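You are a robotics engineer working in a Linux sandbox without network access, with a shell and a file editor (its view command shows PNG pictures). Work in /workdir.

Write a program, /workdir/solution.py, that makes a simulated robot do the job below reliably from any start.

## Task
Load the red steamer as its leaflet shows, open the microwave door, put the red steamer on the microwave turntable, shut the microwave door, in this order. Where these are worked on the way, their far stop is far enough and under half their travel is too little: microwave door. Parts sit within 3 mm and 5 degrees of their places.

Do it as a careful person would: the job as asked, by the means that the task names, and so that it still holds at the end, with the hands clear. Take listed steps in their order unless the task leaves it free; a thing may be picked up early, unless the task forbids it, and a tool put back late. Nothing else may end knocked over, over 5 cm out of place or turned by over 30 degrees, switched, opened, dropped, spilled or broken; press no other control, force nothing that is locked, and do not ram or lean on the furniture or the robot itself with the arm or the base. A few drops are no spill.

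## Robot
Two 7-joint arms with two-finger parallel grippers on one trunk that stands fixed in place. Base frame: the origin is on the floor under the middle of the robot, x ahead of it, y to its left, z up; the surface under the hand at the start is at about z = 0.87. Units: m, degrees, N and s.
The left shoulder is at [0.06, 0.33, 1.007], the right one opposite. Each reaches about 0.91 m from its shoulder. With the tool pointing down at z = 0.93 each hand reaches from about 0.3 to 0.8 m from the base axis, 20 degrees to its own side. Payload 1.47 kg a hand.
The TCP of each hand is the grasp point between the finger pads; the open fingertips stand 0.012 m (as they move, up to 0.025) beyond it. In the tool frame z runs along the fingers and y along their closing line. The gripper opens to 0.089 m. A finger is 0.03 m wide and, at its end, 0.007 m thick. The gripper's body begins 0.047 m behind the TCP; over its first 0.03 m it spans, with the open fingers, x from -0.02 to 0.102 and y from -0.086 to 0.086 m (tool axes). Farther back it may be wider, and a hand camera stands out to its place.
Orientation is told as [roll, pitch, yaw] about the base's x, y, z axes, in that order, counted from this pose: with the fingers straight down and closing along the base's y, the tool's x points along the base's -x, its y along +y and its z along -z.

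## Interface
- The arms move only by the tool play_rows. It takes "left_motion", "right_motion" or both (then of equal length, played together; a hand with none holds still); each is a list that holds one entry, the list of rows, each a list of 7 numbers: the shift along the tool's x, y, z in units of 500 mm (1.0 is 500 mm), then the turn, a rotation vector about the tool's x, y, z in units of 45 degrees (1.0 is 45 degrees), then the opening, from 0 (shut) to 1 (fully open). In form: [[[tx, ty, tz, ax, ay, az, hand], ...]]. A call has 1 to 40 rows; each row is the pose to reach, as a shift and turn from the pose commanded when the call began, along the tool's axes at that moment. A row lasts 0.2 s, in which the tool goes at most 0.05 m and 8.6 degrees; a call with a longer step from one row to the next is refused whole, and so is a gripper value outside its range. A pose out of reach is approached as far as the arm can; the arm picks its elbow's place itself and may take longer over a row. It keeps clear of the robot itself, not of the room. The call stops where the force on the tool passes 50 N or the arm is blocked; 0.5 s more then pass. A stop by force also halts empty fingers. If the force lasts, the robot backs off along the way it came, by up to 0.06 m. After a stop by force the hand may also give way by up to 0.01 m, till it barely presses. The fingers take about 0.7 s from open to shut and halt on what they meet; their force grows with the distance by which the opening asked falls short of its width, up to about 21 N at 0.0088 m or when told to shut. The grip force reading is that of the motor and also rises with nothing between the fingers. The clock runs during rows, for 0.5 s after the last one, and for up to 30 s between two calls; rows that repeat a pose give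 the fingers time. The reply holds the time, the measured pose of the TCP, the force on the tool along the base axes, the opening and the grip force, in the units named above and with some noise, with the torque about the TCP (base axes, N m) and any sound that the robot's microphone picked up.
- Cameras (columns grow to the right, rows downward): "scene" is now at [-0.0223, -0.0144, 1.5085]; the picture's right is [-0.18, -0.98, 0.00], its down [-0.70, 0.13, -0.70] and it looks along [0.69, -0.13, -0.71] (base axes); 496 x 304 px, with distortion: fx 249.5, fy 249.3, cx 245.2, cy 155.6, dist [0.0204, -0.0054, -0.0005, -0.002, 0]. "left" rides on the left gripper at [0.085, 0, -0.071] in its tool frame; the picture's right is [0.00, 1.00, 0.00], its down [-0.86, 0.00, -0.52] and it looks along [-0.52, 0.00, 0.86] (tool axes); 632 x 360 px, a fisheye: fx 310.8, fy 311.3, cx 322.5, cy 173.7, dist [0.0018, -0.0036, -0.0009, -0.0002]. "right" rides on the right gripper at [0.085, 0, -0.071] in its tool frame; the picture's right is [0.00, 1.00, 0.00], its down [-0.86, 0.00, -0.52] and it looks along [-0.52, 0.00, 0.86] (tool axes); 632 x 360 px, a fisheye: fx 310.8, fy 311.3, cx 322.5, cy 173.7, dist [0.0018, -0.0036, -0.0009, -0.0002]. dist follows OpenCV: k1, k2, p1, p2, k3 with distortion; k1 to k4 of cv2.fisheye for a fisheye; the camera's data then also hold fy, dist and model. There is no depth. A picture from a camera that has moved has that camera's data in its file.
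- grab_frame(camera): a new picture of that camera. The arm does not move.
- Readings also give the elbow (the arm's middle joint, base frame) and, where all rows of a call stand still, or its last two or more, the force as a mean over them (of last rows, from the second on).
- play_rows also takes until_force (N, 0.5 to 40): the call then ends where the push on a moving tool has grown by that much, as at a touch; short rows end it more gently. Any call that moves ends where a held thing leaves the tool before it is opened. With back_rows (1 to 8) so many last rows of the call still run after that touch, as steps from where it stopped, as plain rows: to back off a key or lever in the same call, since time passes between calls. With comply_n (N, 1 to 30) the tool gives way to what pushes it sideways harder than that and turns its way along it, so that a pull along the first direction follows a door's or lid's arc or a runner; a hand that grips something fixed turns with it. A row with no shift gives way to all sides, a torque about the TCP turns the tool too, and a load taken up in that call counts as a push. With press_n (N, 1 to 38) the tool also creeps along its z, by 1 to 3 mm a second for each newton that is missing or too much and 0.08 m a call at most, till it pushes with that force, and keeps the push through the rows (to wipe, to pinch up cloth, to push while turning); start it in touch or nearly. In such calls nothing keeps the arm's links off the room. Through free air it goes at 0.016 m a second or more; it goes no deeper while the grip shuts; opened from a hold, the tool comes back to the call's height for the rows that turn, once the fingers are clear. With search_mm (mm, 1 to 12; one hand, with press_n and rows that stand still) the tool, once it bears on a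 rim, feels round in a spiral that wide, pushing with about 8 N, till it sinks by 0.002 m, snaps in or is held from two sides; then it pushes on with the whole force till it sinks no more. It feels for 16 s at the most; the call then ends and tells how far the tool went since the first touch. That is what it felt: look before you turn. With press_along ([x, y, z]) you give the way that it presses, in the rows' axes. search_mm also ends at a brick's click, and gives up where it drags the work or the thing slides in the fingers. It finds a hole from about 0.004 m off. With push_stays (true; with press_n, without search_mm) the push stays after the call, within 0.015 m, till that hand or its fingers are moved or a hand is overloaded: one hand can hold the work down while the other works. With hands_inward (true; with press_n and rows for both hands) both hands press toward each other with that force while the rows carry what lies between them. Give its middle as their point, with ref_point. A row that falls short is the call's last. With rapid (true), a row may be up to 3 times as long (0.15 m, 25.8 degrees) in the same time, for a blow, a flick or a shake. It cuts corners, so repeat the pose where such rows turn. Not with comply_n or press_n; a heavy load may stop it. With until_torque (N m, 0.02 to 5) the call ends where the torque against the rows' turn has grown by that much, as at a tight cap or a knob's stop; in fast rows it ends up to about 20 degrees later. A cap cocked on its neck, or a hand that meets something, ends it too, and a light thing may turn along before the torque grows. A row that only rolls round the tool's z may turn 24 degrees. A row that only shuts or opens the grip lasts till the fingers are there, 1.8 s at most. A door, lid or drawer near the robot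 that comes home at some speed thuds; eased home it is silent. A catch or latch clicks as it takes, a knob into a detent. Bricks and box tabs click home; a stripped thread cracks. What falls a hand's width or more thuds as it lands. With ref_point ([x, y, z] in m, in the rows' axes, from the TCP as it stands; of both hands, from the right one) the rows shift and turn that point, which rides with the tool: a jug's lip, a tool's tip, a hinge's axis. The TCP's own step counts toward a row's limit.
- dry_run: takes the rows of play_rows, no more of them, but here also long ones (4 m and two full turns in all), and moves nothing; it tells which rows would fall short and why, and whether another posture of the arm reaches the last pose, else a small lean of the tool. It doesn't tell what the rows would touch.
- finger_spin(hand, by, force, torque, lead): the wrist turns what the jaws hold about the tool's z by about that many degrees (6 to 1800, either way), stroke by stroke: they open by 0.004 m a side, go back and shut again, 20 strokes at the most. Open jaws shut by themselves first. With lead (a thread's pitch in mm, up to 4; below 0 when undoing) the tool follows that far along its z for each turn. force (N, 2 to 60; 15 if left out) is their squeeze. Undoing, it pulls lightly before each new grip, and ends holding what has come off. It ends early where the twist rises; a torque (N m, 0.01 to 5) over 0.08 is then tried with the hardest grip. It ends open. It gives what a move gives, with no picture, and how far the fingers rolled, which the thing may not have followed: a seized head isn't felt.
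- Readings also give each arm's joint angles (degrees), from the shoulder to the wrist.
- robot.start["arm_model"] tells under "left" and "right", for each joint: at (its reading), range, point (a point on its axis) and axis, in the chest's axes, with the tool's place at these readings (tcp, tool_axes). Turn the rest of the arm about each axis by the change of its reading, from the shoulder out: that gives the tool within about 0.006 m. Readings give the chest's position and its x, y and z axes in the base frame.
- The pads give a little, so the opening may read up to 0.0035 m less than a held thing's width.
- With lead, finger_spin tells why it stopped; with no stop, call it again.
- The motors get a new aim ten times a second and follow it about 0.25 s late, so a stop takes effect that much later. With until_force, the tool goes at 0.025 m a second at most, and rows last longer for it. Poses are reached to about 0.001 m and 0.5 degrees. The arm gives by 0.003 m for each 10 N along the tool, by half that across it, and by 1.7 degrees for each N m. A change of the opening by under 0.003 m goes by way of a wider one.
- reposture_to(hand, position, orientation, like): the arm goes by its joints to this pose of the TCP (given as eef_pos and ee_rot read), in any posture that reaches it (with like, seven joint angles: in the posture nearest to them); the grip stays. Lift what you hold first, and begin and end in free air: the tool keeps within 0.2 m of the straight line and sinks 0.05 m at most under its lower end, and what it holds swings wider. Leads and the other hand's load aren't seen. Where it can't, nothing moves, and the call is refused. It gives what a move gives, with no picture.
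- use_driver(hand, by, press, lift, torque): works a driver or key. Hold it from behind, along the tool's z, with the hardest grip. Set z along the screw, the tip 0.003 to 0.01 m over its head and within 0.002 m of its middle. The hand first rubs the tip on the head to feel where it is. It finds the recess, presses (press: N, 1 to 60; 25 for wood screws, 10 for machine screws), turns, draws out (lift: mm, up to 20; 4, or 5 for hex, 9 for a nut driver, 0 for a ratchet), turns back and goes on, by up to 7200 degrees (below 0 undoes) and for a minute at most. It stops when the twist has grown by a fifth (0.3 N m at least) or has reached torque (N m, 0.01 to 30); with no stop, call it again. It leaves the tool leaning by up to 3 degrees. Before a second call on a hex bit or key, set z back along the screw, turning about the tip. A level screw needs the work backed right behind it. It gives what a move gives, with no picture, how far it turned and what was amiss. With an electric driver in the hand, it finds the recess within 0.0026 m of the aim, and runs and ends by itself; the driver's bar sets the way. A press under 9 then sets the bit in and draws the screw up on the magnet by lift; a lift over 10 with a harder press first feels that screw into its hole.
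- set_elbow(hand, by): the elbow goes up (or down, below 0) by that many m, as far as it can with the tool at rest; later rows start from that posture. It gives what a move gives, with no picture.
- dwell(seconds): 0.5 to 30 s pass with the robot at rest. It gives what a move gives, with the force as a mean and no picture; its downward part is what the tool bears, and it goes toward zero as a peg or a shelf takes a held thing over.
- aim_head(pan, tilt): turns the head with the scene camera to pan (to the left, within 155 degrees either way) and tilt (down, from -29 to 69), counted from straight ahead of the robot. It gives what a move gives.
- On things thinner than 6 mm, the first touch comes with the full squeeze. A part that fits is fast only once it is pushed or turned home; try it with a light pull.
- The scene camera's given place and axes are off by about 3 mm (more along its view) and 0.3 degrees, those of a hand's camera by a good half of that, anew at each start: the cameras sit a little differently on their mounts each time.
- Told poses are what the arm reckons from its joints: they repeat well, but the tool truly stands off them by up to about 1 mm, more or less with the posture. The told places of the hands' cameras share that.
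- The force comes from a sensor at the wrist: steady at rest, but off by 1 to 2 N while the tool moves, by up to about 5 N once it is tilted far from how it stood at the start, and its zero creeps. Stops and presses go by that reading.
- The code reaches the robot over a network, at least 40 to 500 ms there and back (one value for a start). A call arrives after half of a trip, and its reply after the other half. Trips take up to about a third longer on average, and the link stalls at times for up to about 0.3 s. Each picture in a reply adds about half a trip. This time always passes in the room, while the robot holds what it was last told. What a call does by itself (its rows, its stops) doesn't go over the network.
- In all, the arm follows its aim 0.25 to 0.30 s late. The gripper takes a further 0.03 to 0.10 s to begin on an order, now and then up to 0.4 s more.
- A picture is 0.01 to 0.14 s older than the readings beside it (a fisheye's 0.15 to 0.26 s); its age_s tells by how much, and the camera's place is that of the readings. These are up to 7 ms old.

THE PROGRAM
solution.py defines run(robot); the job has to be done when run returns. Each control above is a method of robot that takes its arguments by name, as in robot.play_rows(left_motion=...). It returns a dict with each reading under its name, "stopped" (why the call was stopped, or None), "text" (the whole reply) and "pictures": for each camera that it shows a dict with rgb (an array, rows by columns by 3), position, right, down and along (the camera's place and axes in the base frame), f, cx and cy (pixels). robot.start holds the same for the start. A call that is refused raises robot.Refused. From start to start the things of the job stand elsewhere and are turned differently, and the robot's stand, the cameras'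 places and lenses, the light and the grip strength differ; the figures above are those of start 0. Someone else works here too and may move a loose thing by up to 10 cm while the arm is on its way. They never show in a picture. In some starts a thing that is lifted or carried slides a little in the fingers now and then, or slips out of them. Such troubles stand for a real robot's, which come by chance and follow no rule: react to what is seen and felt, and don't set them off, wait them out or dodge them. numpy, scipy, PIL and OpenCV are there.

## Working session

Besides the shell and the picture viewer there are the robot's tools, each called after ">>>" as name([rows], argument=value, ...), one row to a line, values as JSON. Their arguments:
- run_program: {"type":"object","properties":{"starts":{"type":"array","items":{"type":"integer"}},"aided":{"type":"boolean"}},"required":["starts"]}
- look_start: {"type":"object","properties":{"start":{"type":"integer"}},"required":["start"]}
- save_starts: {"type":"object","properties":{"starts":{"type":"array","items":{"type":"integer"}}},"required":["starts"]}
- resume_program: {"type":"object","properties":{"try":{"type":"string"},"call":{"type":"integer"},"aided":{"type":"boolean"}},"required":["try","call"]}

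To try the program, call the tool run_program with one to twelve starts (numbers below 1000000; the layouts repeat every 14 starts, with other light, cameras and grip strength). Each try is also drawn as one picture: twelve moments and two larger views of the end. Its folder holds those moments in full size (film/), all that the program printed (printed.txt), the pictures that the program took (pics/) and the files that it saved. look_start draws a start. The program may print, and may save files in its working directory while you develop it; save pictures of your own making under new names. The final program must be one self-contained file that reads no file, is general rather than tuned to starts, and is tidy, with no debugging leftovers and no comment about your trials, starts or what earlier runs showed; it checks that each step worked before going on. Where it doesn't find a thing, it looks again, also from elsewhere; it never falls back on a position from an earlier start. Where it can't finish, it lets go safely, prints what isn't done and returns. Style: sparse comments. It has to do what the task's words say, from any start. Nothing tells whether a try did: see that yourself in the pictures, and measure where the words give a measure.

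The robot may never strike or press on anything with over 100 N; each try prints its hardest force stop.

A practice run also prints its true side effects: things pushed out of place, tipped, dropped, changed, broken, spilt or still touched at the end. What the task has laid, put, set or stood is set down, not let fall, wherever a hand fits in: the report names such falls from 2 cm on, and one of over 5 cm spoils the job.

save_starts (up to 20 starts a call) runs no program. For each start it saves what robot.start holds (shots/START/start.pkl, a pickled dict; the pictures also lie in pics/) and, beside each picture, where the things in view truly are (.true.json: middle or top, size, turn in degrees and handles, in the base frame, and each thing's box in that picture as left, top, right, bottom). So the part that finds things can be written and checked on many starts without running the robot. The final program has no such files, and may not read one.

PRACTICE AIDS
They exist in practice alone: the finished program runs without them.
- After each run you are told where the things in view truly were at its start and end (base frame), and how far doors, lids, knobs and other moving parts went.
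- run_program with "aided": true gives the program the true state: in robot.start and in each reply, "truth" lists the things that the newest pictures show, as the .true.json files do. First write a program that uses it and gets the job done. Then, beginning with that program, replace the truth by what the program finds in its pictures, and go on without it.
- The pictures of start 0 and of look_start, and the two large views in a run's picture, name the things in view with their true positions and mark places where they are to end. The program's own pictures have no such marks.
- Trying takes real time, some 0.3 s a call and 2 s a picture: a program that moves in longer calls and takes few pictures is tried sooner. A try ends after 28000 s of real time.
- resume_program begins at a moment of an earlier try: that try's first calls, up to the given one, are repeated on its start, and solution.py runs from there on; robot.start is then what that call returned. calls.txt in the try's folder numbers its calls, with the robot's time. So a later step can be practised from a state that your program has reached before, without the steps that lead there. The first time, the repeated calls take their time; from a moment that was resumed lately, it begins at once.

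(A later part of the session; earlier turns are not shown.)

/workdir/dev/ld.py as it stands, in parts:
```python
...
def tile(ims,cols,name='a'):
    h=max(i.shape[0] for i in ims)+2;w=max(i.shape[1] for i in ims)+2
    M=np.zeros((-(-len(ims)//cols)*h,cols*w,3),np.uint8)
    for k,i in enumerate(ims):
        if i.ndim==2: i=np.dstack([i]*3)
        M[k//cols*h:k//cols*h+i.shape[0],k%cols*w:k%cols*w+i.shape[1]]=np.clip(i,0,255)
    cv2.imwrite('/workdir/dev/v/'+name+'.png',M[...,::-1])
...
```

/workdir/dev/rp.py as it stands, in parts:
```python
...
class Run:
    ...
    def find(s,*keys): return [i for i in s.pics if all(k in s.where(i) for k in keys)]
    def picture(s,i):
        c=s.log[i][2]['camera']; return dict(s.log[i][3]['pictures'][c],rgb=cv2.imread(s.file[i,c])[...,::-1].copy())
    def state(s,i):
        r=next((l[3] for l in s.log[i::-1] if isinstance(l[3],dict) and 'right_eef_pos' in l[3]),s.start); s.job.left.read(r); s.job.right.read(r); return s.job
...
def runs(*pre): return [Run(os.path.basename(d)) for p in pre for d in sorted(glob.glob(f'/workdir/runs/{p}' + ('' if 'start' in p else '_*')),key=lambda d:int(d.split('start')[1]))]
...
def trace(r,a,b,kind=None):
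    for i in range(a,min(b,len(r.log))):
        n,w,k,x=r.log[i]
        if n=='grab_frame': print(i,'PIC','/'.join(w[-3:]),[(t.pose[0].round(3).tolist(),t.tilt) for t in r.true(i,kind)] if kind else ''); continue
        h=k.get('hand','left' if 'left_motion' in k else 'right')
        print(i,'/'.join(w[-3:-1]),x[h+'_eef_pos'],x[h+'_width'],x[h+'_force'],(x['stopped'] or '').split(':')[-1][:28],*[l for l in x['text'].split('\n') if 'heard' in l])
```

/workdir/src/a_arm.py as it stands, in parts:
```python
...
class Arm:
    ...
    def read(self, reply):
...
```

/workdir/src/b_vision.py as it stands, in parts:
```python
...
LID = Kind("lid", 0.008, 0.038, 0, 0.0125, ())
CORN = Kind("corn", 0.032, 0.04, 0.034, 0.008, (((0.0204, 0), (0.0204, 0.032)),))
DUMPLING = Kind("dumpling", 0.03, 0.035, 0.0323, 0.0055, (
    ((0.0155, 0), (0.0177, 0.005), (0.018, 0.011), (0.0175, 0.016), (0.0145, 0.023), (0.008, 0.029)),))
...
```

```bash
cd /workdir && cat src/b_vision.py
```

```text
# ---------------------------------------------------------------- the things
# A pose is (middle of the foot, axes). The base's handle lies along its -x.

COUNTER = 0.87
HALF = 0.07
WALL = 0.0683
NEST = 0.006
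SEAT = 0.0467
FLOOR = 0.01

Kind = namedtuple("Kind", "name height width squeeze tips solids")
BASE = Kind("red base", 0.03, 0.003, 0, 0.009, ())
GREEN = Kind("green basket", 0.05, 0.003, 0, 0.021, ())
WHITE = Kind("white basket", 0.05, 0.003, 0, 0.021, ())
LID = Kind("lid", 0.008, 0.038, 0, 0.0125, ())
CORN = Kind("corn", 0.032, 0.04, 0.034, 0.008, (((0.0204, 0), (0.0204, 0.032)),))
DUMPLING = Kind("dumpling", 0.03, 0.035, 0.0323, 0.0055, (
    ((0.0155, 0), (0.0177, 0.005), (0.018, 0.011), (0.0175, 0.016), (0.0145, 0.023), (0.008, 0.029)),))
PLUG = Kind("vent plug", 0.026, 0.0255, 0, 0.0135, (
    ((0.013, 0.012), (0.013, 0.0235), (0.0105, 0.026)), ((0.006, 0), (0.008, 0.004), (0.008, 0.013))))

# Weights of red, green and blue that make a thing stand out.
TINT = {BASE: (1, -0.5, -0.5), LID: (1, -0.5, -0.5), GREEN: (-0.5, 1, -0.5), WHITE: (0.3, 0.3, 0.3),
        CORN: (1, -0.2, -0.8), DUMPLING: None, PLUG: None}


def colour_mask(kind, rgb):
    r, g, b = np.moveaxis(rgb, -1, 0)
    if kind in (BASE, LID):
        return (r - g > 0.2 * r + 8) & (g - b < 0.3 * (r - g))
    if kind is GREEN:
        return g - np.maximum(r, b) > 0.1 * g + 4
    if kind is CORN:
        return (g - b > 0.42 * g + 10) & (g > 0.66 * r) & (g < 1.05 * r)
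    return (np.ptp(rgb, axis=-1) < (0.62 if kind is DUMPLING else 0.36) * rgb.max(-1)) & (r > 40) & (r > 0.8 * b)


def rim_outline(kind):
    """Points on the outer top edge of a square part, with their outward normals."""
    out = np.repeat(unit(np.arange(4) * 90.0), 25, 0)
    return out * HALF + np.cross(UP, out) * np.tile(np.linspace(-0.06, 0.06, 25), 4)[:, None] + kind.height * UP, out


def silhouette(kind, eye):
    """Points on the outline of a round thing as seen from `eye`, with their outward normals."""
    ray = kind.height / 2 * UP - eye
    frame = Rotation.align_vectors([ray], [UP])[0].as_matrix()
    hulls = []
    for solid in kind.solids:
        cloud = np.concatenate([r * unit(np.arange(0, 360, 7.5)) + z * UP for r, z in solid])
        seen = (cloud - eye) @ frame
        flat = np.float32(1000 * seen[:, :2] / seen[:, 2:])
        ring = cv2.convexHull(flat, returnPoints=False)[:, 0]
        hulls.append(np.c_[flat, cloud][np.r_[ring, ring[0]]])
    points, normals = [], []
    for hull in hulls:
        run = np.r_[0, np.cumsum(norm(np.diff(hull[:, :2], axis=0)))]
        steps = np.linspace(0, run[-1], int(run[-1] * norm(ray) / 2), endpoint=False)
        even = np.stack([np.interp(steps, run, column) for column in hull.T], 1)
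        along = np.roll(even[:, :2], -1, 0) - np.roll(even[:, :2], 1, 0)
        bare = [all(h is hull or cv2.pointPolygonTest(np.float32(h[:, :2]), tuple(e[:2]), False) < 0 for h in hulls) for e in even]
        points.append(even[bare, 2:])
        normals.append((np.c_[along[:, 1], -along[:, 0]] / norm(along)[:, None] @ frame[:, :2].T)[bare])
    return np.concatenate(points), np.concatenate(normals)


def straight_edges(points, normals, along, tint):
    def model(eye):
        across = np.cross(along, points - eye)
        across *= (np.sign(np.sum(across * normals, 1)) / norm(across))[:, None]
        return points, across, tint
    return model


def edge_model(kind):
    if kind.solids:
        return lambda eye: (*silhouette(kind, eye), TINT[kind])
    points, out = rim_outline(kind)
    if kind is not LID:
        points, out = np.r_[points, (points - 2 * (HALF - WALL) * out)[::2]], np.r_[out, -out[::2]]
    return straight_edges(points, out, np.cross(UP, out), TINT[kind])


# The microwave's frame: on the floor under its face, at the door's free edge, x into the cavity.
HINGE = np.array([0.013, 0.3954, 0.0])
POCKET = np.array([0.0078, 0.0317, 1.03])
TURNTABLE = np.array([0.1743, 0.204, 0.948])
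DOOR_TOP = 1.178


def panel(x, y0, y1, z0, z1, tint, sides="rlbt"):
    """Rows of point, outward normal, direction and tint along the chosen sides of an upright rectangle."""
    ys, zs = np.arange(y0 + 0.008, y1 - 0.007, 0.004), np.arange(z0 + 0.008, z1 - 0.007, 0.004)
    rows = {"r": [(x, y0, z, 0, -1, 0, 0, 0, 1) for z in zs], "l": [(x, y1, z, 0, 1, 0, 0, 0, 1) for z in zs],
            "b": [(x, y, z0, 0, 0, -1, 0, 1, 0) for y in ys], "t": [(x, y, z1, 0, 0, 1, 0, 1, 0) for y in ys]}
    return [(*row, *tint) for side in sides for row in rows[side]]


KEYPAD = np.array(panel(0, -0.09, -0.008, 0.9155, 1.16, (-1, 0, 1)) + panel(0, -0.084, -0.016, 1.1187, 1.1503, (-0.3, 0, -0.3)))
DOOR = np.array(panel(0.008, 0.025, 0.0465, 0.985, 1.099, (-0.3, -0.3, -0.3), "l")
                + panel(0.01, 0.076, 0.3475, 0.9592, 1.1155, (-0.7, 0, 0.2)) + panel(0, 0, 0.4, 0.904, 1.17, (0.7, 0, -0.2), "b"))
FACE = np.concatenate([KEYPAD, DOOR])
GREEN_BAND = np.array(panel(-HALF, -HALF, HALF, BASE.height, BASE.height + GREEN.height - NEST, TINT[GREEN]))


# ---------------------------------------------------------------- vision

MOUNT_PLAY = np.array([0.002, 0.002, 0.004, 0.2, 0.2, 0.2])


class View:
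    """A picture with its lens. `offset` corrects the camera's mount; `hidden` holds groups of balls to blank out."""

    def __init__(self, picture, offset, hidden):
        self.lens, self.offset = picture, offset
        axes = np.array([picture["right"], picture["down"], picture["along"]]).T
        self.mount = np.array(picture["position"]), turn(turn_of(axes))
        self.rgb = np.float32(picture["rgb"])
        mask = np.zeros(self.rgb.shape[:2], np.uint8)
        rows, columns = np.indices(mask.shape)
        if picture.get("model") == "fisheye":
            mask[np.hypot(columns - picture["cx"], rows - picture["cy"]) > 1.02 * picture["f"]] = 1
        star = np.array([d / norm(d) for d in itertools.product((-1.0, 0.0, 1.0), repeat=3) if any(d)])
        for balls in hidden:
            cloud = (balls[:, None, :3] + balls[:, None, 3:] * star).reshape(-1, 3)
            ray = cloud - self.mount[0]
            cloud = cloud[ray @ axes[:, 2] > 0.3 * norm(ray)]
            if len(cloud) > 2:
                cv2.fillConvexPoly(mask, cv2.convexHull(np.int32(self.project(cloud))), 1)
        self.rgb[mask > 0] = np.nan

    def pose(self, offset=None):
        offset = self.offset if offset is None else offset
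        return compose(self.mount, (offset[:3], turn(offset[3:])))

    def project(self, points, offset=None):
        (p, R), lens = self.pose(offset), self.lens
        x, y, z = np.moveaxis((points - p) @ R, -1, 0)
        k = lens.get("dist", [0] * 4)
        if lens.get("model") == "fisheye":
            r = np.hypot(x, y) + 1e-12
            angle = np.arctan2(r, z)
            gain = angle * np.polyval([*k[::-1], 1], np.minimum(angle, 1.3) ** 2) / r
        else:
            z = np.maximum(z, 1e-3)
            gain = np.polyval([k[1], k[0], 1], np.minimum((x * x + y * y) / (z * z), 2)) / z
        return np.stack([lens["f"] * gain * x + lens["cx"], lens.get("fy", lens["f"]) * gain * y + lens["cy"]], -1)

    def sample(self, points):
        pixels = np.float32(self.project(points)).reshape(len(points), -1, 2)
        return cv2.remap(self.rgb, pixels, None, cv2.INTER_LINEAR, borderValue=(np.nan,) * 3).reshape(points.shape)

    def edges(self, points, normals, reach, tint):
        """Where the edge next to each point is seen, and how strong it is."""
        steps = np.linspace(-1.5, 1.5, 61) * reach
        rays = points - self.mount[0]
        along = np.cross(normals, rays) / self.lens["f"]
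        line = points[:, None] + steps[:, None] * normals[:, None]
        rgb = np.mean([self.sample(line + k * along[:, None]) for k in (-1.5, 0, 1.5)], 0)
        pixel = np.median(norm(rays)) / self.lens["f"] / (steps[1] - steps[0])
        slope = ndimage.gaussian_filter1d(rgb, max(0.8 * pixel, 1), axis=1, order=1, mode="nearest", truncate=2.5) * max(pixel, 1)
        if tint is None:
            strength = np.hypot(slope.mean(-1), 3 * (slope[..., 0] - slope[..., 2]))
        else:
            strength = -np.sum(slope * np.reshape(tint, (-1, 1, 3)), -1)
        seen = np.isfinite(strength[:, 22:39]).all(1)
        strength = np.nan_to_num(strength)
        peaks = strength * (strength >= ndimage.maximum_filter1d(strength, 3))
        k = 8 + np.argmax((peaks * np.exp(-(steps / reach) ** 2))[:, 8:-8], 1)
        a, b, c = (strength[np.arange(len(k)), k + j] for j in (-1, 0, 1))
        shift = steps[k] + np.clip((c - a) / (2 * (2 * b - a - c) + 1e-6), -0.5, 0.5) * (steps[1] - steps[0])
        return points + shift[:, None] * normals, np.where(seen, b, np.nan)


def fit(model, pose, views, shift, swing, reaches=(0.006, 0.003, 0.002), calibrate=False, tolerance=0.001, swell=0.0):
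    """Draws a model onto the edges in the views. Gives the pose and the share of edge points that agree."""
    spread = np.r_[np.broadcast_to(shift, 3), np.broadcast_to(swing, 3), swell, MOUNT_PLAY * calibrate]
    offset, x = views[0].offset, np.zeros(13)

    def posed(x):
        return pose[0] + (x * spread)[:3], turn((x * spread)[3:6]) @ pose[1]

    def misfit(x):
        p, R = posed(x)
        return np.concatenate([np.sum((view.project(p + local @ R.T, view.offset + (x * spread)[7:]) - pixel) * gauge, 1)
                               for view, local, pixel, gauge, _ in found]) + x[6] * swell

    for reach in reaches:
        (p, R), found = posed(x), []
        for view in views:
            local, normals, tint = model((view.mount[0] - p) @ R)
            nudge = compose(view.pose(), inverse(view.pose(view.offset + (x * spread)[7:])))
            points, normals = nudge[0] + (p + local @ R.T) @ nudge[1].T, normals @ R.T
            points, strength = view.edges(points, normals, reach, tint)
            seen = np.isfinite(strength)
            pixel = view.project(points[seen])
            gauge = (view.project((points + 1e-4 * normals)[seen]) - pixel) / 1e-4
            found.append((view, local[seen], pixel, gauge / norm(gauge)[:, None] ** 2, strength[seen]))
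        strength = np.concatenate([f[4] for f in found])
        if len(strength) < 15:
            return pose, 0.0
        for _ in range(5):
            error = misfit(x)
            weight = np.clip(strength / 6, 0, 1) / (1 + (error / (0.2 * reach)) ** 2) / (0.25 * reach) ** 2
            J = np.stack([(misfit(x + 1e-3 * e) - error) * 1e3 if s else 0 * error for e, s in zip(np.eye(13), spread)], 1)
            x -= np.linalg.solve(J.T @ (J * weight[:, None]) + np.eye(13), J.T @ (weight * error) + x)
    share = np.mean((np.abs(misfit(x)) < tolerance) & (strength > 1.5))
    if calibrate and share > 0.6:
        offset += (x * spread)[7:]
    return posed(x), share


class Plan:
    """What the views show on one plane: colours and the directions of edges."""

    def __init__(self, views, centre, half, z, cell=0.001, axes=np.eye(3)):
        x, y = (np.arange(c - h, c + h, cell) for c, h in zip(centre, np.broadcast_to(half, 2)))
        self.grid, self.cell = np.stack(np.broadcast_arrays(x[:, None], y, z), -1) @ axes.T, cell
        self.rgb, self.field, total = 0, 0, 0
        for view in views:
            rgb = view.sample(self.grid)
            smooth = cv2.GaussianBlur(np.log(rgb + 25), (5, 5), 0.8)
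            gx, gy = np.gradient(3 * smooth - 2 * smooth.mean(-1, keepdims=True), axis=(0, 1))
            power = np.nan_to_num((gx * gx + gy * gy).mean(-1))
            field = np.stack([(gx * gx - gy * gy).mean(-1), 2 * (gx * gy).mean(-1)], -1)
            field /= np.sqrt(power * cv2.dilate(power, np.ones((5, 5))))[..., None] + 4e-4
            rays = view.mount[0] - self.grid
            weight = np.float32((rays @ axes[:, 2] / norm(rays)) ** 8 * (power > 0))[..., None]
            self.rgb += np.nan_to_num(rgb) * weight
            self.field += np.nan_to_num(field) * weight
            total += weight
        self.rgb /= total + 1e-6
        self.field /= total + 0.02

    def correlate(self, image, points, weights):
        size = int(np.abs(points[:, :2]).max() / self.cell) + 2
        kernel = np.zeros((2 * size + 1,) * 2, np.float32)
        np.add.at(kernel, tuple(np.int32(np.round(points[:, :2] / self.cell)).T + size), weights / len(points))
        return cv2.filter2D(np.float32(image), -1, cv2.GaussianBlur(kernel, (3, 3), 0.6), borderType=cv2.BORDER_CONSTANT)

    def match(self, points, normals):
        angle = 2 * np.arctan2(normals[:, 1], normals[:, 0])
        return self.correlate(self.field[..., 0], points, np.cos(angle)) + self.correlate(self.field[..., 1], points, np.sin(angle))

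    def search(self, outlines, mask, least, apart, inset=0.003):
        """The best places for any of the outlines where the mask holds inside them: (score, place, which)."""
        scores = np.array([self.match(p, n) * np.minimum(1, 1.3 * self.correlate(mask, p - inset * n, 1.0)) for p, n in outlines])
        best, hits = scores.max(0), []
        while best.max() > least and len(hits) < 12:
            i, j = np.unravel_index(best.argmax(), best.shape)
            hits.append((best[i, j], self.grid[i, j], scores[:, i, j].argmax()))
            best[norm(self.grid - self.grid[i, j]) < apart] = 0
        return hits


def spot_squares(kind, views, centre, half, z):
    points, normals = rim_outline(kind)
    turns = turn(np.arange(0, 90, 2.5)[:, None] * UP)
    plan = Plan(views, centre, half, z + kind.height, 0.002)
    hits = plan.search([(points @ R.T, normals @ R.T) for R in turns], colour_mask(kind, plan.rgb), 0.15, 0.008 if len(views) == 1 else 0.1, 0.012)
    return [(score, (at(p, z), turns[k])) for score, p, k in hits]


def spot_rounds(kind, views, centre, half, z):
    turns = [np.eye(3)]
    if kind is not DUMPLING:
        turns += [turn(90 * unit(az)) for az in np.arange(0, 180 if kind is CORN else 360, 20.0)]
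    middle, hits = kind.height / 2 * UP, []
    for group, rise in ((turns[:1], 0.014 if kind is DUMPLING else kind.height - 0.003), (turns[1:], kind.width / 2)):
        if group:
            outlines = [silhouette(kind, R[2]) for R in group]
            outlines = [((p - middle) @ R.T, n @ R.T) for (p, n), R in zip(outlines, group)]
            plan = Plan(views, centre, half, z + rise)
            for score, p, k in plan.search(outlines, colour_mask(kind, plan.rgb), 0.22, 0.022):
                hits.append((score, (at(p, z) if len(group) == 1 else p - group[k] @ middle, group[k])))
    return sorted(hits, key=lambda hit: -hit[0])


def spot_microwave(views):
    best = 0, None
    for yaw, x in itertools.product((0, -5, 5, -10, 10), np.arange(0.48, 0.8, 0.008)):
        R = turn(yaw * UP)
        plan = Plan(views, (0.1, 1.03), (0.6, 0.16), x, 0.004, R[:, [1, 2, 0]])
        score = plan.match(FACE[:, 1:3] - (0, 1.03), FACE[:, 4:6])[:, 40]
        if score.max() > best[0]:
            best = score.max(), (at(plan.grid[score.argmax(), 40], 0), R)
    return best


def face_model(rows):
    return straight_edges(*np.split(rows, 4, 1))
```

```bash
cd /workdir && cat dev/wrap.py dev/rp.py dev/story.py dev/putchk.py dev/ed.py dev/build.sh
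```

```text
import pickle, time, sys, traceback
class Logged:
    def __init__(s, robot):
        s._r=robot; s.start=robot.start; s.Refused=robot.Refused; s.log=[]
    def __getattr__(s, name):
        def call(**kw):
            where=[f.name for f in traceback.extract_stack()[:-1] if f.filename==call.__code__.co_filename and f.name[0]!="<" and f.name!="run"]
            try: r=getattr(s._r,name)(**kw)
            except s.Refused as e: s.log.append((name,where,kw,str(e))); raise
            s.log.append((name,where,kw,{k:({c:{a:b for a,b in p.items() if a!="rgb"} for c,p in v.items()} if k=="pictures" else v) for k,v in r.items()}))
            return r
        return call
_run=run
def run(robot):
    L=Logged(robot); t=time.process_time()
    try: _run(L)
    except Exception: print(traceback.format_exc()[-500:])
    finally: pickle.dump((dict(robot.start),L.log),open("log.pkl","wb"))
"""Run(name): logged calls + pictures with truth. R.replay(version) re-runs the program on the log."""
import sys,json,glob,time,traceback,pickle,os
sys.path.insert(0,'/workdir/dev'); from ld import tile,label
for f in ([os.environ['VER']] if 'VER' in os.environ else ['/workdir/src/a_arm.py','/workdir/src/b_vision.py','/workdir/src/c_task.py']): exec(compile(open(f).read(),f,'exec'))
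np.set_printoptions(suppress=True,linewidth=190,precision=4); A_=np.array
NAMES={'red steamer':BASE,'green steamer basket':GREEN,'white steamer basket':WHITE,'red steamer lid':LID,'corn piece':CORN,'dumpling':DUMPLING,'white vent plug':PLUG}
def mm(v): return (np.array(v)*1000).round(1)
def true(T,kind=None):
    out=[]
    for t in T:
        k=NAMES.get(t['name'])
        if k and kind in (None,k):
            ya=t['yaw']+90; c=A_(t['centre'])+(0.022*unit(ya) if k is BASE else 0)
            x=Thing(k,(at(c,t['foot_top_z'][0]),turn(ya*UP))); x.tilt=t['tilt']; out.append(x)
    return out
class Run:
    class Refused(Exception): pass
    def __init__(s,name):
        s.name=name; d=f'/workdir/runs/{name}'; s.start,s.log=pickle.load(open(d+'/log.pkl','rb')); s.i=0
        fs=sorted((f for f in glob.glob(d+'/pics/*.png') if '/000_' not in f),key=lambda f:int(f.split('/')[-1].split('_')[0]))
        s.pics=[i for i,l in enumerate(s.log) if isinstance(l[3],dict) and l[3].get('pictures')]; it=iter(fs); s.file={}
        for i in s.pics:
            for c in s.log[i][3]['pictures']: f=next(it); s.file[i,f[:-4].split('_')[-1]]=f
        s.pics=[i for i in s.pics if s.log[i][0]=='grab_frame']; s.job=Job(s)
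        n=int(name.split('start')[1])%14; s.o=A_([t for t in json.load(open(f'/workdir/shots/{n}/pics/000_left.true.json'))['things'] if t['name']=='microwave door'][0]['pivot'])-[.634,.351,1.04]
    def where(s,i): return '/'.join(s.log[i][1])
    def find(s,*keys): return [i for i in s.pics if all(k in s.where(i) for k in keys)]
    def picture(s,i):
        c=s.log[i][2]['camera']; return dict(s.log[i][3]['pictures'][c],rgb=cv2.imread(s.file[i,c])[...,::-1].copy())
    def state(s,i):
        r=next((l[3] for l in s.log[i::-1] if isinstance(l[3],dict) and 'right_eef_pos' in l[3]),s.start); s.job.left.read(r); s.job.right.read(r); return s.job
    def view(s,i): return s.state(i).view(s.log[i][2]['camera'],s.picture(i))
    def true(s,i,kind=None): return true(s.log[i][3].get('truth',[]),kind)
    def calibrate(s):
        I=[i for i in s.find('calibrate') if 'find' not in s.where(i)][-5:]; V=[s.view(i) for i in I]; t=surest(spot([BASE],V[2:3],V[2].mount[0],.2,.87,.2))[0]
        s.base=fit(edge_model(BASE),t.pose,V,(.005,.005,0),(0,0,3),(.008,.004,.002,.002),calibrate=True); s.V=V; return s
    def __getattr__(s,name):
        def call(**kw):
            n,w,k,r=s.log[s.i]; assert n==name,(s.i,n,name); s.i+=1
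            if isinstance(r,str): raise s.Refused(r)
            if n=='grab_frame': s.last=s.i-1; return dict(r,pictures={k['camera']:s.picture(s.i-1)})
            return r
        return call
def draw(v,model,pose,size=70,sc=2):
    X,n,_=model((v.mount[0]-pose[0])@pose[1]); uv=v.project(pose[0]+X@pose[1].T); c=uv.mean(0)
    M=np.array([[sc,0,size*sc-c[0]*sc],[0,sc,size*sc-c[1]*sc]]); im=cv2.warpAffine(np.nan_to_num(v.rgb,nan=60),M,(int(2*size*sc),)*2,flags=cv2.INTER_CUBIC)
    for u in (uv-c+size)*sc: cv2.circle(im,(int(round(u[0])),int(round(u[1]))),0,(0,255,255),-1)
    return im
def runs(*pre): return [Run(os.path.basename(d)) for p in pre for d in sorted(glob.glob(f'/workdir/runs/{p}' + ('' if 'start' in p else '_*')),key=lambda d:int(d.split('start')[1]))]
def err(r,i,t):
    T=r.true(i,t.kind)
    if not T: return None
    x=min(T,key=lambda x:norm(x.middle-t.middle)); return mm(t.middle-x.middle)
def trace(r,a,b,kind=None):
    for i in range(a,min(b,len(r.log))):
        n,w,k,x=r.log[i]
        if n=='grab_frame': print(i,'PIC','/'.join(w[-3:]),[(t.pose[0].round(3).tolist(),t.tilt) for t in r.true(i,kind)] if kind else ''); continue
        h=k.get('hand','left' if 'left_motion' in k else 'right')
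        print(i,'/'.join(w[-3:-1]),x[h+'_eef_pos'],x[h+'_width'],x[h+'_force'],(x['stopped'] or '').split(':')[-1][:28],*[l for l in x['text'].split('\n') if 'heard' in l])
exec(open('/workdir/dev/rp.py').read())
KEY={'survey':'S','examine':'e','recheck':'r','pick':'P','put':'T','lower':'L','let_go':'o','calibrate':'c','measure_microwave':'m','measure_edge':'g','see_door':'d','unlatch':'U','push_door':'D','in_hand':'h','look':'l'}
TOP=('prepare','place_base','add_layer','fill','add_plug','open_door','carry_in','shut_door','give_up')
for r in runs(*sys.argv[1:]):
    s='';last=None;top=None
    for i,(n,w,k,x) in enumerate(r.log):
        t=next((a for a in w if a in TOP),None)
        if t!=top: s+=f' |{t}@{i} '; top=t; last=None
        c=[KEY[a] for a in w if a in KEY]; c=[a for a in c if a!='l'] or c; c=c[-1] if c else '.'
        if c!=last: s+=c; last=c
        if n=='grab_frame' and c in 'erl': last=None
        if isinstance(x,str): s+=f'[REFUSED@{i}]'; continue
        if x.get('stopped') and 'push' not in x['stopped'] and not ('until_force' in k and 'force' in x['stopped']): s+=f"[{x['stopped'].split(':')[-1][:22]}@{i}]"
        for l in x['text'].split('\n'):
            if 'heard' in l: s+=f'[{l[7:20]}@{i}]'
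    print(r.name,s)
exec(open('/workdir/dev/rp.py').read())
for r in runs(*sys.argv[1:]):
    r.calibrate(); j=r.job; S={}
    for i in r.find('put'):
        P=r.state(i).right.pose; T=r.true(i)
        held=max((t for t in T if norm((t.middle-P[0])[:2])<.08),key=lambda t:t.pose[0][2],default=None)
        sup=[t for t in T if t is not held and not t.kind.solids and norm((t.middle-r.o)[:2]-(.297,-.313))<.02]
        if not sup or not held or held.kind is BASE: continue
        s=max(sup,key=lambda t:t.pose[0][2]); j.right.load=moved(moved(held.balls(),*held.pose),*inverse(P)); v=r.view(i); j.right.load=EMPTY
        sh=[fit(edge_model(s.kind),(s.pose[0]+d,s.pose[1]),[v],.001,0,(.003,.002))[1] for d in (0*UP,.02*unit(30),.03*unit(140),.04*unit(250))]
        S.setdefault(held.kind.name[:3],[]).append((sh[0],max(sh[1:])))
    out=[f"{k} {np.min(a,0)[0]:.2f}/{np.max(a,0)[1]:.2f}" for k,a in S.items()]
    j.oven=(A_([.6144,-.0441,0])+at(r.o,0),turn(-.95*UP))
    for i in [i for i in r.find('carry_in/view') if r.log[i][2]['camera']=='right'][-1:]:
        m=compose(j.oven,(TURNTABLE,turn(ENTRY*UP))); p,s=fit(face_model(GREEN_BAND), m, [r.view(i)], (0.01, 0.01, 0.003), (1, 1, 5), (0.02, 0.01, 0.005), tolerance=0.003)
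        out.append(f"oven {mm(p[0]-m[0])} {s:.2f} true {[mm(t.pose[0]-m[0]) for t in r.true(i,BASE)]}")
    print(r.name,*out)
class F:
    def __init__(s,f): s.f='/workdir/'+f; s.s=open(s.f).read()
    def rep(s,a,b):
        assert a in s.s,a
        s.s=s.s.replace(a,b); return s
    def cut(s,a,b,new):
        i=s.s.index(a); j=s.s.index(b,i) if b else len(s.s); s.s=s.s[:i]+new+s.s[j:]; return s
    def __enter__(s): return s
    def __exit__(s,t,*a):
        if t is None: open(s.f,'w').write(s.s)
A,B,C='src/a_arm.py','src/b_vision.py','src/c_task.py'
cd /workdir; cat src/a_arm.py src/b_vision.py src/c_task.py "$@" > solution.py; mkdir -p dev/ver; cp solution.py dev/ver/$(date +%d_%H%M%S).py; python3 -m py_compile solution.py; wc -l solution.py
```

```bash
cd /workdir && export OMP_NUM_THREADS=1 && python3 dev/story.py 025
```

```text
025_start2  |prepare@0 .Secmg |place_base@42 ePTLoe |add_layer@67 ePTLol |fill@93 rePTLoreePTLorePTLorSeSePTLor |add_layer@239 ePTLol |fill@265 rePreeP[ the held thing left t@287]TL[ the held thing left t@299]oreP[ the held thing left t@314]TLoreP[ the held thing left t@339]TLorePTLor |add_layer@381 ePTLorePTLol |add_plug@442 ePTL[snap@461]Tor |open_door@470 .UdU[REFUSED@484][REFUSED@485][REFUSED@486][REFUSED@487] |give_up@488 .[REFUSED@488][REFUSED@489][REFUSED@490][REFUSED@491]
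025_start3  |prepare@0 .Secmg |place_base@39 eePTLoe |add_layer@65 ePTLol |fill@91 rePTLorePTLorePTLorePTLor |add_layer@195 ePTLol |fill@221 rePTLorePTLorePTLorePTLor |add_layer@321 ePTLorePTorePTLorePTLorePTLorePTLorePTLor |give_up@527 .
025_start5  |prepare@0 .Secmg |place_base@40 ePTLoe |add_layer@68 ePTLol |fill@97 rePTLorePTLorePTLorePTLor |add_layer@208 ePTLol |fill@237 rePTLoreePTLorePTL[ the held thing left t@310]orePTL[ the held thing left t@335]or |add_layer@342 ePTLorePTLorePTLorePTLol |add_plug@463 ePTL[snap@481]Tor |open_door@489 .UdUD.d |carry_in@522 r. |shut_door@553 .D[click@569].d
025_start6  |prepare@0 .Secmg |place_base@41 eeePTLoe |add_layer@73 ePTLol |fill@102 rePTLorePTLorePTLorePTLor |add_layer@210 ePTLol |fill@239 rePTLorePTLoreP[ the held thing left t@300]TLoreP[ the held thing left t@326]TLor |add_layer@343 ePTLorePTLorePTLorePTLorePTLorePTLorePTLor |give_up@558 .
025_start8  |prepare@0 .Secmg |place_base@38 ePTLoe |add_layer@62 ePTLol |fill@87 rePTLorePTLorePTLorePTLor |add_layer@196 ePTLol |fill@222 reeP[ the held thing left t@237]TLoreP[ the held thing left t@263]TLorePTLorePTLor |add_layer@328 ePTLorePTLorePTLorePTLorePTLorePTLorePTLor |give_up@550 .
025_start11  |prepare@0 .Secmg |place_base@43 ePTLoe |add_layer@71 ePTLol |fill@101 rePTLorePTLoreP[ the force on the tool@160]rePTLorePTLor |add_layer@216 ePTLol |fill@245 rePTLorePTLorePTL[ the held thing left t@317]orePTLorePTL[ the held thing left t@369]or |add_layer@376 ePTLorePTLorePTLorePTLorePTLorePTLorePTLor |give_up@599 .
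025_start12  |prepare@0 .Secmg |place_base@41 ePTLoe |add_layer@69 ePTLol |fill@100 rePTLorePTLorePTLorePTLor |add_layer@206 ePTLol |fill@234 rePTLorePTLorePTLoreP[ the held thing left t@317]TLor |add_layer@333 ePrePTLorePTLorePTLorePTLorePTLorePTLor |give_up@531 .
025_start13  |prepare@0 .Secmg |place_base@39 ePTLoe |add_layer@64 ePTLol |fill@90 reePTLorePTLorePTLorePTLor |add_layer@197 ePTLol |fill@223 rePTLorePTLorePTLorePTLorSePT[ the held thing left t@352][thud@352]LoreSeeSeeS |give_up@432 .
```

```bash
cd /workdir && export OMP_NUM_THREADS=1 && python3 dev/putchk.py 025
```

```text
025_start2 gre 1.00/0.10 cor 0.96/0.20 whi 0.94/0.00 dum 0.89/0.25 lid 0.00/0.27 ven 1.00/0.06
025_start3 gre 0.85/0.00 cor 0.97/0.14 whi 1.00/0.12 dum 0.89/0.33 lid 0.00/0.28
025_start5 gre 1.00/0.11 cor 0.87/0.12 whi 1.00/0.11 dum 0.85/0.29 lid 0.00/0.31 ven 1.00/0.06 oven [0.1 1.6 0.3] 1.00 true [array([-2.6,  2. ,  0. ])]
025_start6 gre 1.00/0.06 cor 0.96/0.13 whi 1.00/0.06 dum 0.93/0.22 lid 0.00/0.20
025_start8 gre 0.95/0.25 cor 0.78/0.13 whi 1.00/0.05 dum 0.93/0.32 lid 0.00/0.20
025_start11 gre 1.00/0.17 cor 0.98/0.15 whi 1.00/0.00 dum 0.92/0.27 lid 0.00/0.40
025_start12 gre 0.95/0.25 cor 0.96/0.14 whi 1.00/0.06 dum 0.88/0.25 lid 0.83/0.33
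025_start13 gre 1.00/0.18 cor 0.92/0.12 whi 1.00/0.05 dum 0.86/0.33
```

```bash
cd /workdir && export OMP_NUM_THREADS=1 && cat > dev/t.py <<'E'
exec(open('/workdir/dev/rp.py').read())
ims=[]
for r in runs('025_start3','025_start5','025_start6','025_start12'):
    I=[i for i in r.find('add_layer','put') if i>300]
    print(r.name,I)
    for i in (I[0],I[-1]): ims.append(np.nan_to_num(r.picture(i)['rgb']))
import inspect; print(inspect.getsource(tile))
tile(ims,2)
r=Run('025_start12'); trace(r,333,385,LID)
E
python3 dev/t.py
```

```text
025_start3 [335, 385, 417, 448, 478, 510]
025_start5 [357, 389, 420, 451]
025_start6 [357, 388, 419, 449, 480, 511, 541]
025_start12 [359, 390, 422, 453, 483, 515]
def tile(ims,cols,name='a'):
    h=max(i.shape[0] for i in ims)+2;w=max(i.shape[1] for i in ims)+2
    M=np.zeros((-(-len(ims)//cols)*h,cols*w,3),np.uint8)
    for k,i in enumerate(ims):
        if i.ndim==2: i=np.dstack([i]*3)
        M[k//cols*h:k//cols*h+i.shape[0],k%cols*w:k%cols*w+i.shape[1]]=np.clip(i,0,255)
    cv2.imwrite('/workdir/dev/v/'+name+'.png',M[...,::-1])

333 look/travel [0.3909, -0.5253, 1.1163] 0.0887 [0.3, -0.5, 0.0] 
334 look/travel [0.3022, -0.867, 0.9848] 0.0887 [0.2, -0.6, 0.1] 
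335 PIC examine/look/view [([0.315, -0.899, 0.874], 0)]
336 pick/travel [0.3145, -0.9004, 0.97] 0.0887 [0.2, -0.3, 0.2] 
337 settle/move [0.3144, -0.9003, 0.9712] 0.0521 [0.5, -0.7, 0.0] 
338 settle/move [0.3144, -0.9005, 0.9703] 0.0521 [0.1, -0.6, 0.2] 
339 PIC transfer/pick/view [([0.315, -0.899, 0.874], 0)]
340 look/travel [0.3891, -0.5267, 1.1653] 0.0521 [0.1, -0.7, 0.4] 
341 look/travel [0.2554, -0.3156, 1.0828] 0.0521 [0.5, -0.5, 0.0] 
342 look/grip [0.2554, -0.3157, 1.0831] 0.0887 [0.0, -0.6, 0.2] 
343 PIC recheck/look/view [([0.315, -0.899, 0.874], 0)]
344 look/travel [0.3889, -0.5271, 1.1162] 0.0887 [0.1, -0.8, 0.0] 
345 look/travel [0.299, -0.8681, 0.9869] 0.0887 [0.5, -0.7, 0.0] 
346 PIC examine/look/view [([0.315, -0.899, 0.874], 0)]
347 pick/travel [0.316, -0.8999, 0.9715] 0.0887 [0.3, -0.7, 0.2] 
348 settle/move [0.3166, -0.8992, 0.9714] 0.0521 [0.2, -0.6, 0.2] 
349 settle/move [0.3166, -0.8992, 0.9714] 0.0521 [0.4, -0.7, 0.4] 
350 PIC transfer/pick/view [([0.315, -0.899, 0.874], 0)]
351 pick/touch [0.3157, -0.8997, 0.9105] 0.0521 [0.4, -0.7, 0.6] 
352 settle/move [0.3157, -0.8999, 0.9119] 0.0521 [0.2, -0.8, 0.3] 
353 settle/move [0.3156, -0.8996, 0.9106] 0.0521 [0.4, -0.7, 0.4] 
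354 pick/grip [0.3154, -0.8997, 0.9107] 0.038 [0.3, -1.0, 0.1] 
355 pick/grip [0.3152, -0.8997, 0.9107] 0.038 [0.1, -0.5, 0.7] 
356 put/move [0.3156, -0.8997, 0.9807] 0.038 [0.2, -0.9, -0.5] 
357 put/travel [0.4056, -0.5318, 1.1277] 0.038 [0.2, -0.9, -0.3] 
358 put/travel [0.2315, -0.3133, 1.0933] 0.038 [0.0, -0.9, -0.6] 
359 PIC transfer/put/view [([0.23, -0.314, 1.056], 1)]
360 put/move [0.2306, -0.3129, 1.1644] 0.038 [0.3, -1.0, -1.0] 
361 put/travel [0.4133, -0.5353, 1.1573] 0.038 [0.4, -1.2, -0.5] 
362 put/travel [0.3172, -0.8987, 0.9871] 0.038 [0.1, -0.6, -0.2] 
363 put/move [0.3143, -0.9007, 0.985] 0.038 [0.4, -0.7, -0.6] 
364 put/move [0.3161, -0.8993, 0.9461] 0.038 [-0.2, -0.8, -0.3] 
365 settle/move [0.316, -0.8994, 0.9462] 0.038 [-0.1, -0.8, -0.6] 
366 settle/move [0.3155, -0.8999, 0.9468] 0.038 [0.0, -0.9, -0.5] 
367 lower/touch [0.3157, -0.9001, 0.9247] 0.038 [0.4, -0.9, -0.4] 
368 lower/touch [0.316, -0.8997, 0.9105] 0.038 [0.2, -0.8, 1.2]  the force on the tool chang
369 lower/touch [0.3162, -0.8997, 0.9108] 0.038 [0.1, -0.3, 1.5]  the force on the tool chang
370 let_go/grip [0.3161, -0.8994, 0.91] 0.0445 [0.3, -1.0, 0.3] 
371 let_go/move [0.3169, -0.9002, 0.9704] 0.0445 [0.2, -1.0, 0.4] 
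372 look/travel [0.3887, -0.5265, 1.1666] 0.0445 [0.2, -0.7, 0.2] 
373 look/travel [0.2555, -0.3156, 1.0828] 0.0445 [0.4, -0.9, 0.1] 
374 look/grip [0.2556, -0.3156, 1.083] 0.0887 [0.2, -1.1, 0.3] 
375 PIC recheck/look/view [([0.316, -0.898, 0.874], 0)]
376 look/travel [0.3892, -0.5263, 1.1173] 0.0887 [0.3, -0.5, 0.1] 
377 look/travel [0.3008, -0.8666, 0.9876] 0.0887 [0.1, -0.9, -0.1] 
378 PIC examine/look/view [([0.316, -0.898, 0.874], 0)]
379 pick/travel [0.3178, -0.8992, 0.9718] 0.0887 [0.1, -0.7, 0.2] 
380 settle/move [0.3167, -0.9003, 0.9707] 0.0521 [0.2, -0.8, 0.2] 
381 settle/move [0.3171, -0.8991, 0.9721] 0.0521 [0.2, -0.9, 0.4] 
382 PIC transfer/pick/view [([0.316, -0.898, 0.874], 0)]
383 pick/touch [0.3172, -0.8995, 0.9111] 0.0521 [0.2, -0.6, 0.1] 
384 settle/move [0.3172, -0.8996, 0.9116] 0.0521 [0.3, -0.8, 0.3] 
```

View /workdir/dev/v/a.png

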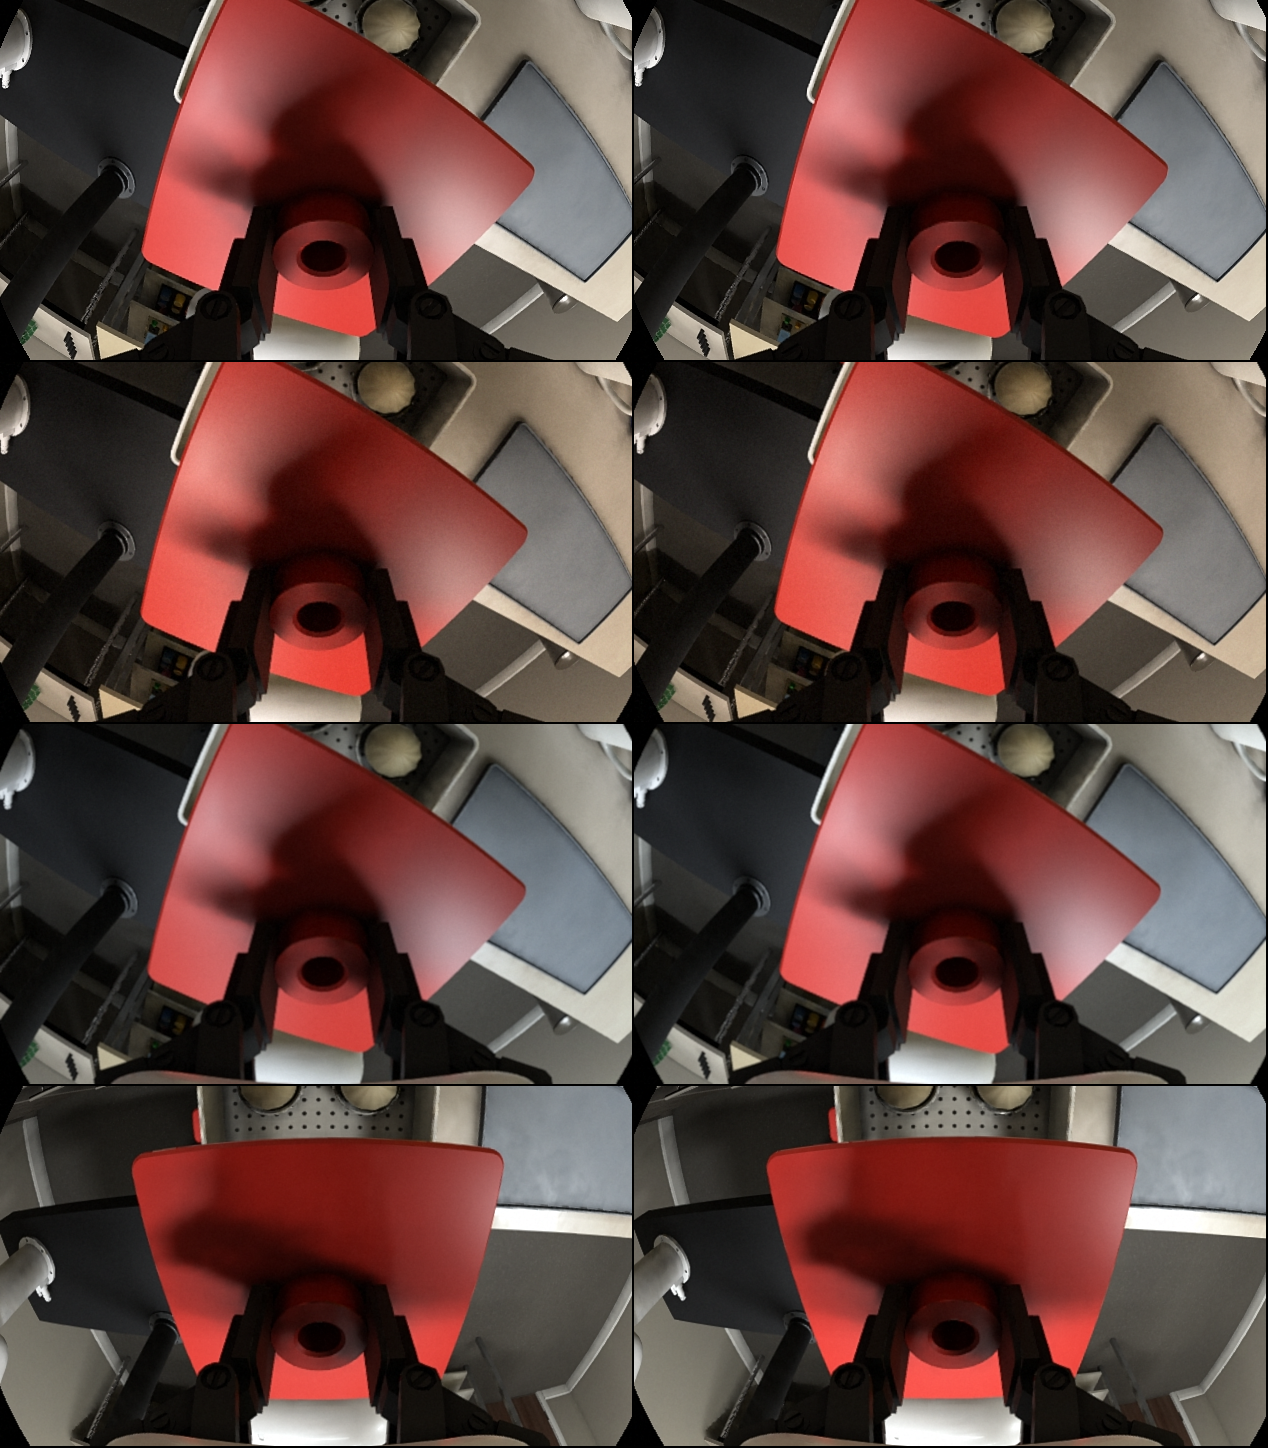

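```bash
cd /workdir && export OMP_NUM_THREADS=1 && cat > dev/t.py <<'E'
exec(open('/workdir/dev/rp.py').read())
r=Run('025_start11'); trace(r,152,168,CORN); print(r.log[160][2]); print(r.log[160][3]['text'][:900]); print(r.log[158][3].get('right_joint angles'),r.log[157][3].get('right_joint angles'))
r=Run('025_start2'); trace(r,474,484)
for i in range(484,488): print(r.log[i][2], r.log[i][3])
print(r.state(483).right.q)
r=Run('025_start13'); trace(r,342,366,DUMPLING)
E
python3 dev/t.py
```

```text
152 let_go/grip [0.3222, -0.3384, 0.9411] 0.046 [-0.5, -0.2, 0.0] 
153 let_go/move [0.3142, -0.3293, 0.9996] 0.046 [-0.4, -0.1, 0.2] 
154 look/travel [0.2611, -0.3142, 1.0392] 0.046 [-0.4, -0.4, 0.0] 
155 look/grip [0.2611, -0.3142, 1.0393] 0.0888 [-0.2, -0.3, 0.2] 
156 PIC recheck/look/view [([0.33, -0.344, 0.904], 0), ([0.631, -0.22, 0.874], 0), ([0.329, -0.279, 0.904], 0), ([0.615, -0.416, 0.874], 0)]
157 look/travel [0.5971, -0.228, 0.969] 0.0888 [-0.1, -0.5, 0.2] 
158 PIC examine/look/view [([0.33, -0.344, 0.904], 0), ([0.631, -0.22, 0.874], 0), ([0.329, -0.279, 0.904], 0), ([0.615, -0.416, 0.874], 0)]
159 pick/travel [0.6182, -0.2227, 0.9736] 0.0888 [-27.1, -6.6, -2.2] 
160 pick/travel [0.6175, -0.2227, 0.9727] 0.0888 [3.0, 0.9, -0.4]  the force on the tool passe
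161 look/travel [0.2609, -0.3148, 1.0394] 0.0888 [-0.3, -0.3, 0.2] 
162 PIC recheck/look/view [([0.33, -0.344, 0.904], 0), ([0.631, -0.22, 0.874], 0), ([0.329, -0.279, 0.904], 0), ([0.615, -0.416, 0.874], 0)]
163 look/travel [0.5958, -0.2267, 0.9693] 0.0888 [0.2, -0.3, 0.3] 
164 PIC examine/look/view [([0.33, -0.344, 0.904], 0), ([0.631, -0.22, 0.874], 0), ([0.329, -0.279, 0.904], 0), ([0.615, -0.416, 0.874], 0)]
165 pick/travel [0.6343, -0.222, 0.9797] 0.0888 [-0.4, 0.0, 0.0] 
166 pick/travel [0.6345, -0.2252, 0.9654] 0.0888 [-3.0, -5.6, 2.1] 
167 settle/move [0.6337, -0.2191, 0.9631] 0.0536 [-0.2, -0.2, 0.1] 
{'hand': 'right', 'position': [0.6345958360080546, -0.22141002140526667, 0.9641970137830687], 'orientation': [-0.0019108464785176271, 0.0024467654352819685, 149.99980889572893], 'like': [10.696855847619464, 22.5336661648485, 0.0, 87.84854719819845, 0.005188131229390901, 69.6093876007017, 40.69486992722164]}
time_s: 282.3
left_eef_pos: [0.2994, 0.2498, 1.3308]
left_ee_rot: [-0.2, 0.2, 159.8]
left_force: [-1.2, 0.0, 2.0]
left_ft_torque: [-0.02, -0.13, -0.01]
left_width: 0.0888
left_gripper_force: 0.1
left_joint angles: [16.5, -18.3, 1.3, 69.3, 0.3, 128.8, -2.3]
left_elbow: [0.019, 0.3411, 1.3022]
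right_eef_pos: [0.6175, -0.2227, 0.9727]
right_ee_rot: [-7.5, 15.1, 171.1]
right_force: [3.0, 0.9, -0.4]
right_ft_torque: [-0.01, 0.13, 0.09]
right_width: 0.0888
right_gripper_force: 0.0
right_joint angles: [8.4, 7.2, 2.0, 112.7, 2.9, 43.4, 16.4]
right_elbow: [0.1471, -0.315, 1.2909]
chest position: [0.0001, 0.0, 1.0071]
chest axes: [[1.0, -0.0006, -0.0002], [0.0006, 1.0, -0.0001], [0.0002, 0.0001, 1.0]]
head pan, tilt: [-10.0, 45.3]
stops so far: 1, the hardest at 80 N
stopped (right hand): the force on the tool passed its limit at 80 N (the readings are from after the stop); the commanded pose is n
None [9.0, -2.1, 1.7, 132.2, 0.9, 18.8, -0.8]
474 unlatch/travel [0.5079, -0.4364, 1.2026] 0.0887 [-0.6, -0.1, 0.2] 
475 unlatch/travel [0.5192, 0.0047, 1.2494] 0.0887 [-0.7, 0.3, -0.2] 
476 unlatch/travel [0.5197, 0.0051, 1.0286] 0.0887 [-1.4, -0.5, -1.7] 
477 settle/move [0.5681, -0.0308, 1.031] 0.0887 [-1.0, 0.2, -0.2] 
478 settle/move [0.5689, -0.0296, 1.0299] 0.0887 [-1.0, 0.5, -0.4] 
479 unlatch/touch [0.601, -0.0558, 1.0299] 0.0887 [-0.9, 0.5, -0.3] 
480 open_door/unlatch [0.4762, -0.0276, 1.0305] 0.0887 [-0.6, 0.6, -0.6] 
481 unlatch/move [0.4357, 0.0301, 1.0309] 0.0887 [-1.0, 0.3, -0.1] 
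482 PIC unlatch/see_door/view 
483 PIC unlatch/see_door/view 
{'hand': 'right', 'position': [0.43572984300890566, 0.030019428112864732, 1.2099898257156878], 'orientation': [-80.55281002855934, 64.9609982996826, 44.84094867689864], 'like': [63.499418249267514, 30.262699359256636, 12.431239522688825, 70.76775894101385, -83.10934156464666, 127.36755325166305, 131.02827211471498]} it found no way there; nothing moved
{'hand': 'right', 'position': [0.43572984300890566, 0.030019428112864732, 1.2099898257156878], 'orientation': [-80.55281002855934, 64.9609982996826, 44.84094867689864], 'like': [63.499418249267514, 30.262699359256636, 12.431239522688825, 70.76775894101385, -83.10934156464666, 127.36755325166305, 131.02827211471498]} it found no way there; nothing moved
{'hand': 'right', 'position': [0.43572984300890566, 0.030019428112864732, 1.2099898257156878], 'orientation': [-80.55281002855934, 64.9609982996826, 44.84094867689864], 'like': [63.499418249267514, 30.262699359256636, 12.431239522688825, 70.76775894101385, -83.10934156464666, 127.36755325166305, 131.02827211471498]} it found no way there; nothing moved
{'hand': 'right', 'position': [0.43572984300890566, 0.030019428112864732, 1.2099898257156878], 'orientation': [-80.55281002855934, 64.9609982996826, 44.84094867689864], 'like': [63.499418249267514, 30.262699359256636, 12.431239522688825, 70.76775894101385, -83.10934156464666, 127.36755325166305, 131.02827211471498]} it found no way there; nothing moved
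[ 60.9  40.6  14.3  82.3 -75.  124.7 129.9]
342 pick/travel [0.725, -0.2416, 0.961] 0.0889 [-0.3, 0.3, 0.6] 
343 settle/move [0.7248, -0.2415, 0.9597] 0.0489 [-0.2, -0.1, 0.2] 
344 settle/move [0.7251, -0.2426, 0.9598] 0.0489 [-0.2, -0.1, 0.6] 
345 PIC transfer/pick/view [([0.328, -0.244, 0.948], 0), ([0.327, -0.179, 0.948], 0), ([0.764, -0.241, 0.87], 0), ([0.262, -0.246, 0.948], 0)]
346 pick/touch [0.7508, -0.2411, 0.9043] 0.0489 [-0.2, -0.1, 0.3] 
347 settle/move [0.7494, -0.2412, 0.9053] 0.0489 [-0.4, 0.2, 0.4] 
348 settle/move [0.7505, -0.2416, 0.9045] 0.0489 [-0.4, 0.1, 0.9] 
349 pick/grip [0.7505, -0.2417, 0.9043] 0.0325 [-0.3, -0.3, 0.7] 
350 pick/grip [0.7505, -0.2417, 0.9043] 0.0325 [0.0, -0.2, 0.6] 
351 put/move [0.7502, -0.2417, 0.9743] 0.0325 [-0.4, -0.1, 0.3] 
352 put/travel [0.518, -0.2127, 1.042] 0.032 [-2.1, -0.3, 1.3]  the held thing left the too heard: thud
353 put/travel [0.3959, -0.1872, 1.067] 0.032 [0.1, -0.2, 0.6] 
354 put/travel [0.2716, -0.1888, 1.0562] 0.032 [0.2, 0.1, 0.7] 
355 PIC transfer/put/view [([0.328, -0.244, 0.948], 0), ([0.327, -0.179, 0.948], 0), ([0.495, -0.155, 0.868], 158), ([0.262, -0.246, 0.948], 0)]
356 put/move [0.2718, -0.1886, 1.0565] 0.032 [-0.2, 0.1, 0.8] 
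357 put/move [0.272, -0.1886, 1.0408] 0.032 [-0.1, -0.2, 0.4] 
358 settle/move [0.272, -0.1887, 1.041] 0.032 [-0.2, 0.3, 0.4] 
359 lower/touch [0.2716, -0.1885, 0.9955] 0.032 [0.0, 0.1, 0.5] 
360 lower/touch [0.2721, -0.1885, 0.9807] 0.032 [-0.1, -0.3, 0.6]  the force on the tool chang
361 let_go/grip [0.2721, -0.1885, 0.9807] 0.0408 [-0.2, 0.0, 0.4] 
362 let_go/move [0.2892, -0.2056, 1.0355] 0.0408 [0.1, 0.2, 0.5] 
363 look/travel [0.2628, -0.2278, 1.0832] 0.0408 [-0.2, 0.1, 0.6] 
364 look/grip [0.2628, -0.2278, 1.0831] 0.0884 [-0.2, -0.1, 0.5] 
365 PIC recheck/look/view [([0.328, -0.244, 0.948], 0), ([0.327, -0.179, 0.948], 0), ([0.495, -0.155, 0.868], 158), ([0.262, -0.246, 0.948], 0)]
```

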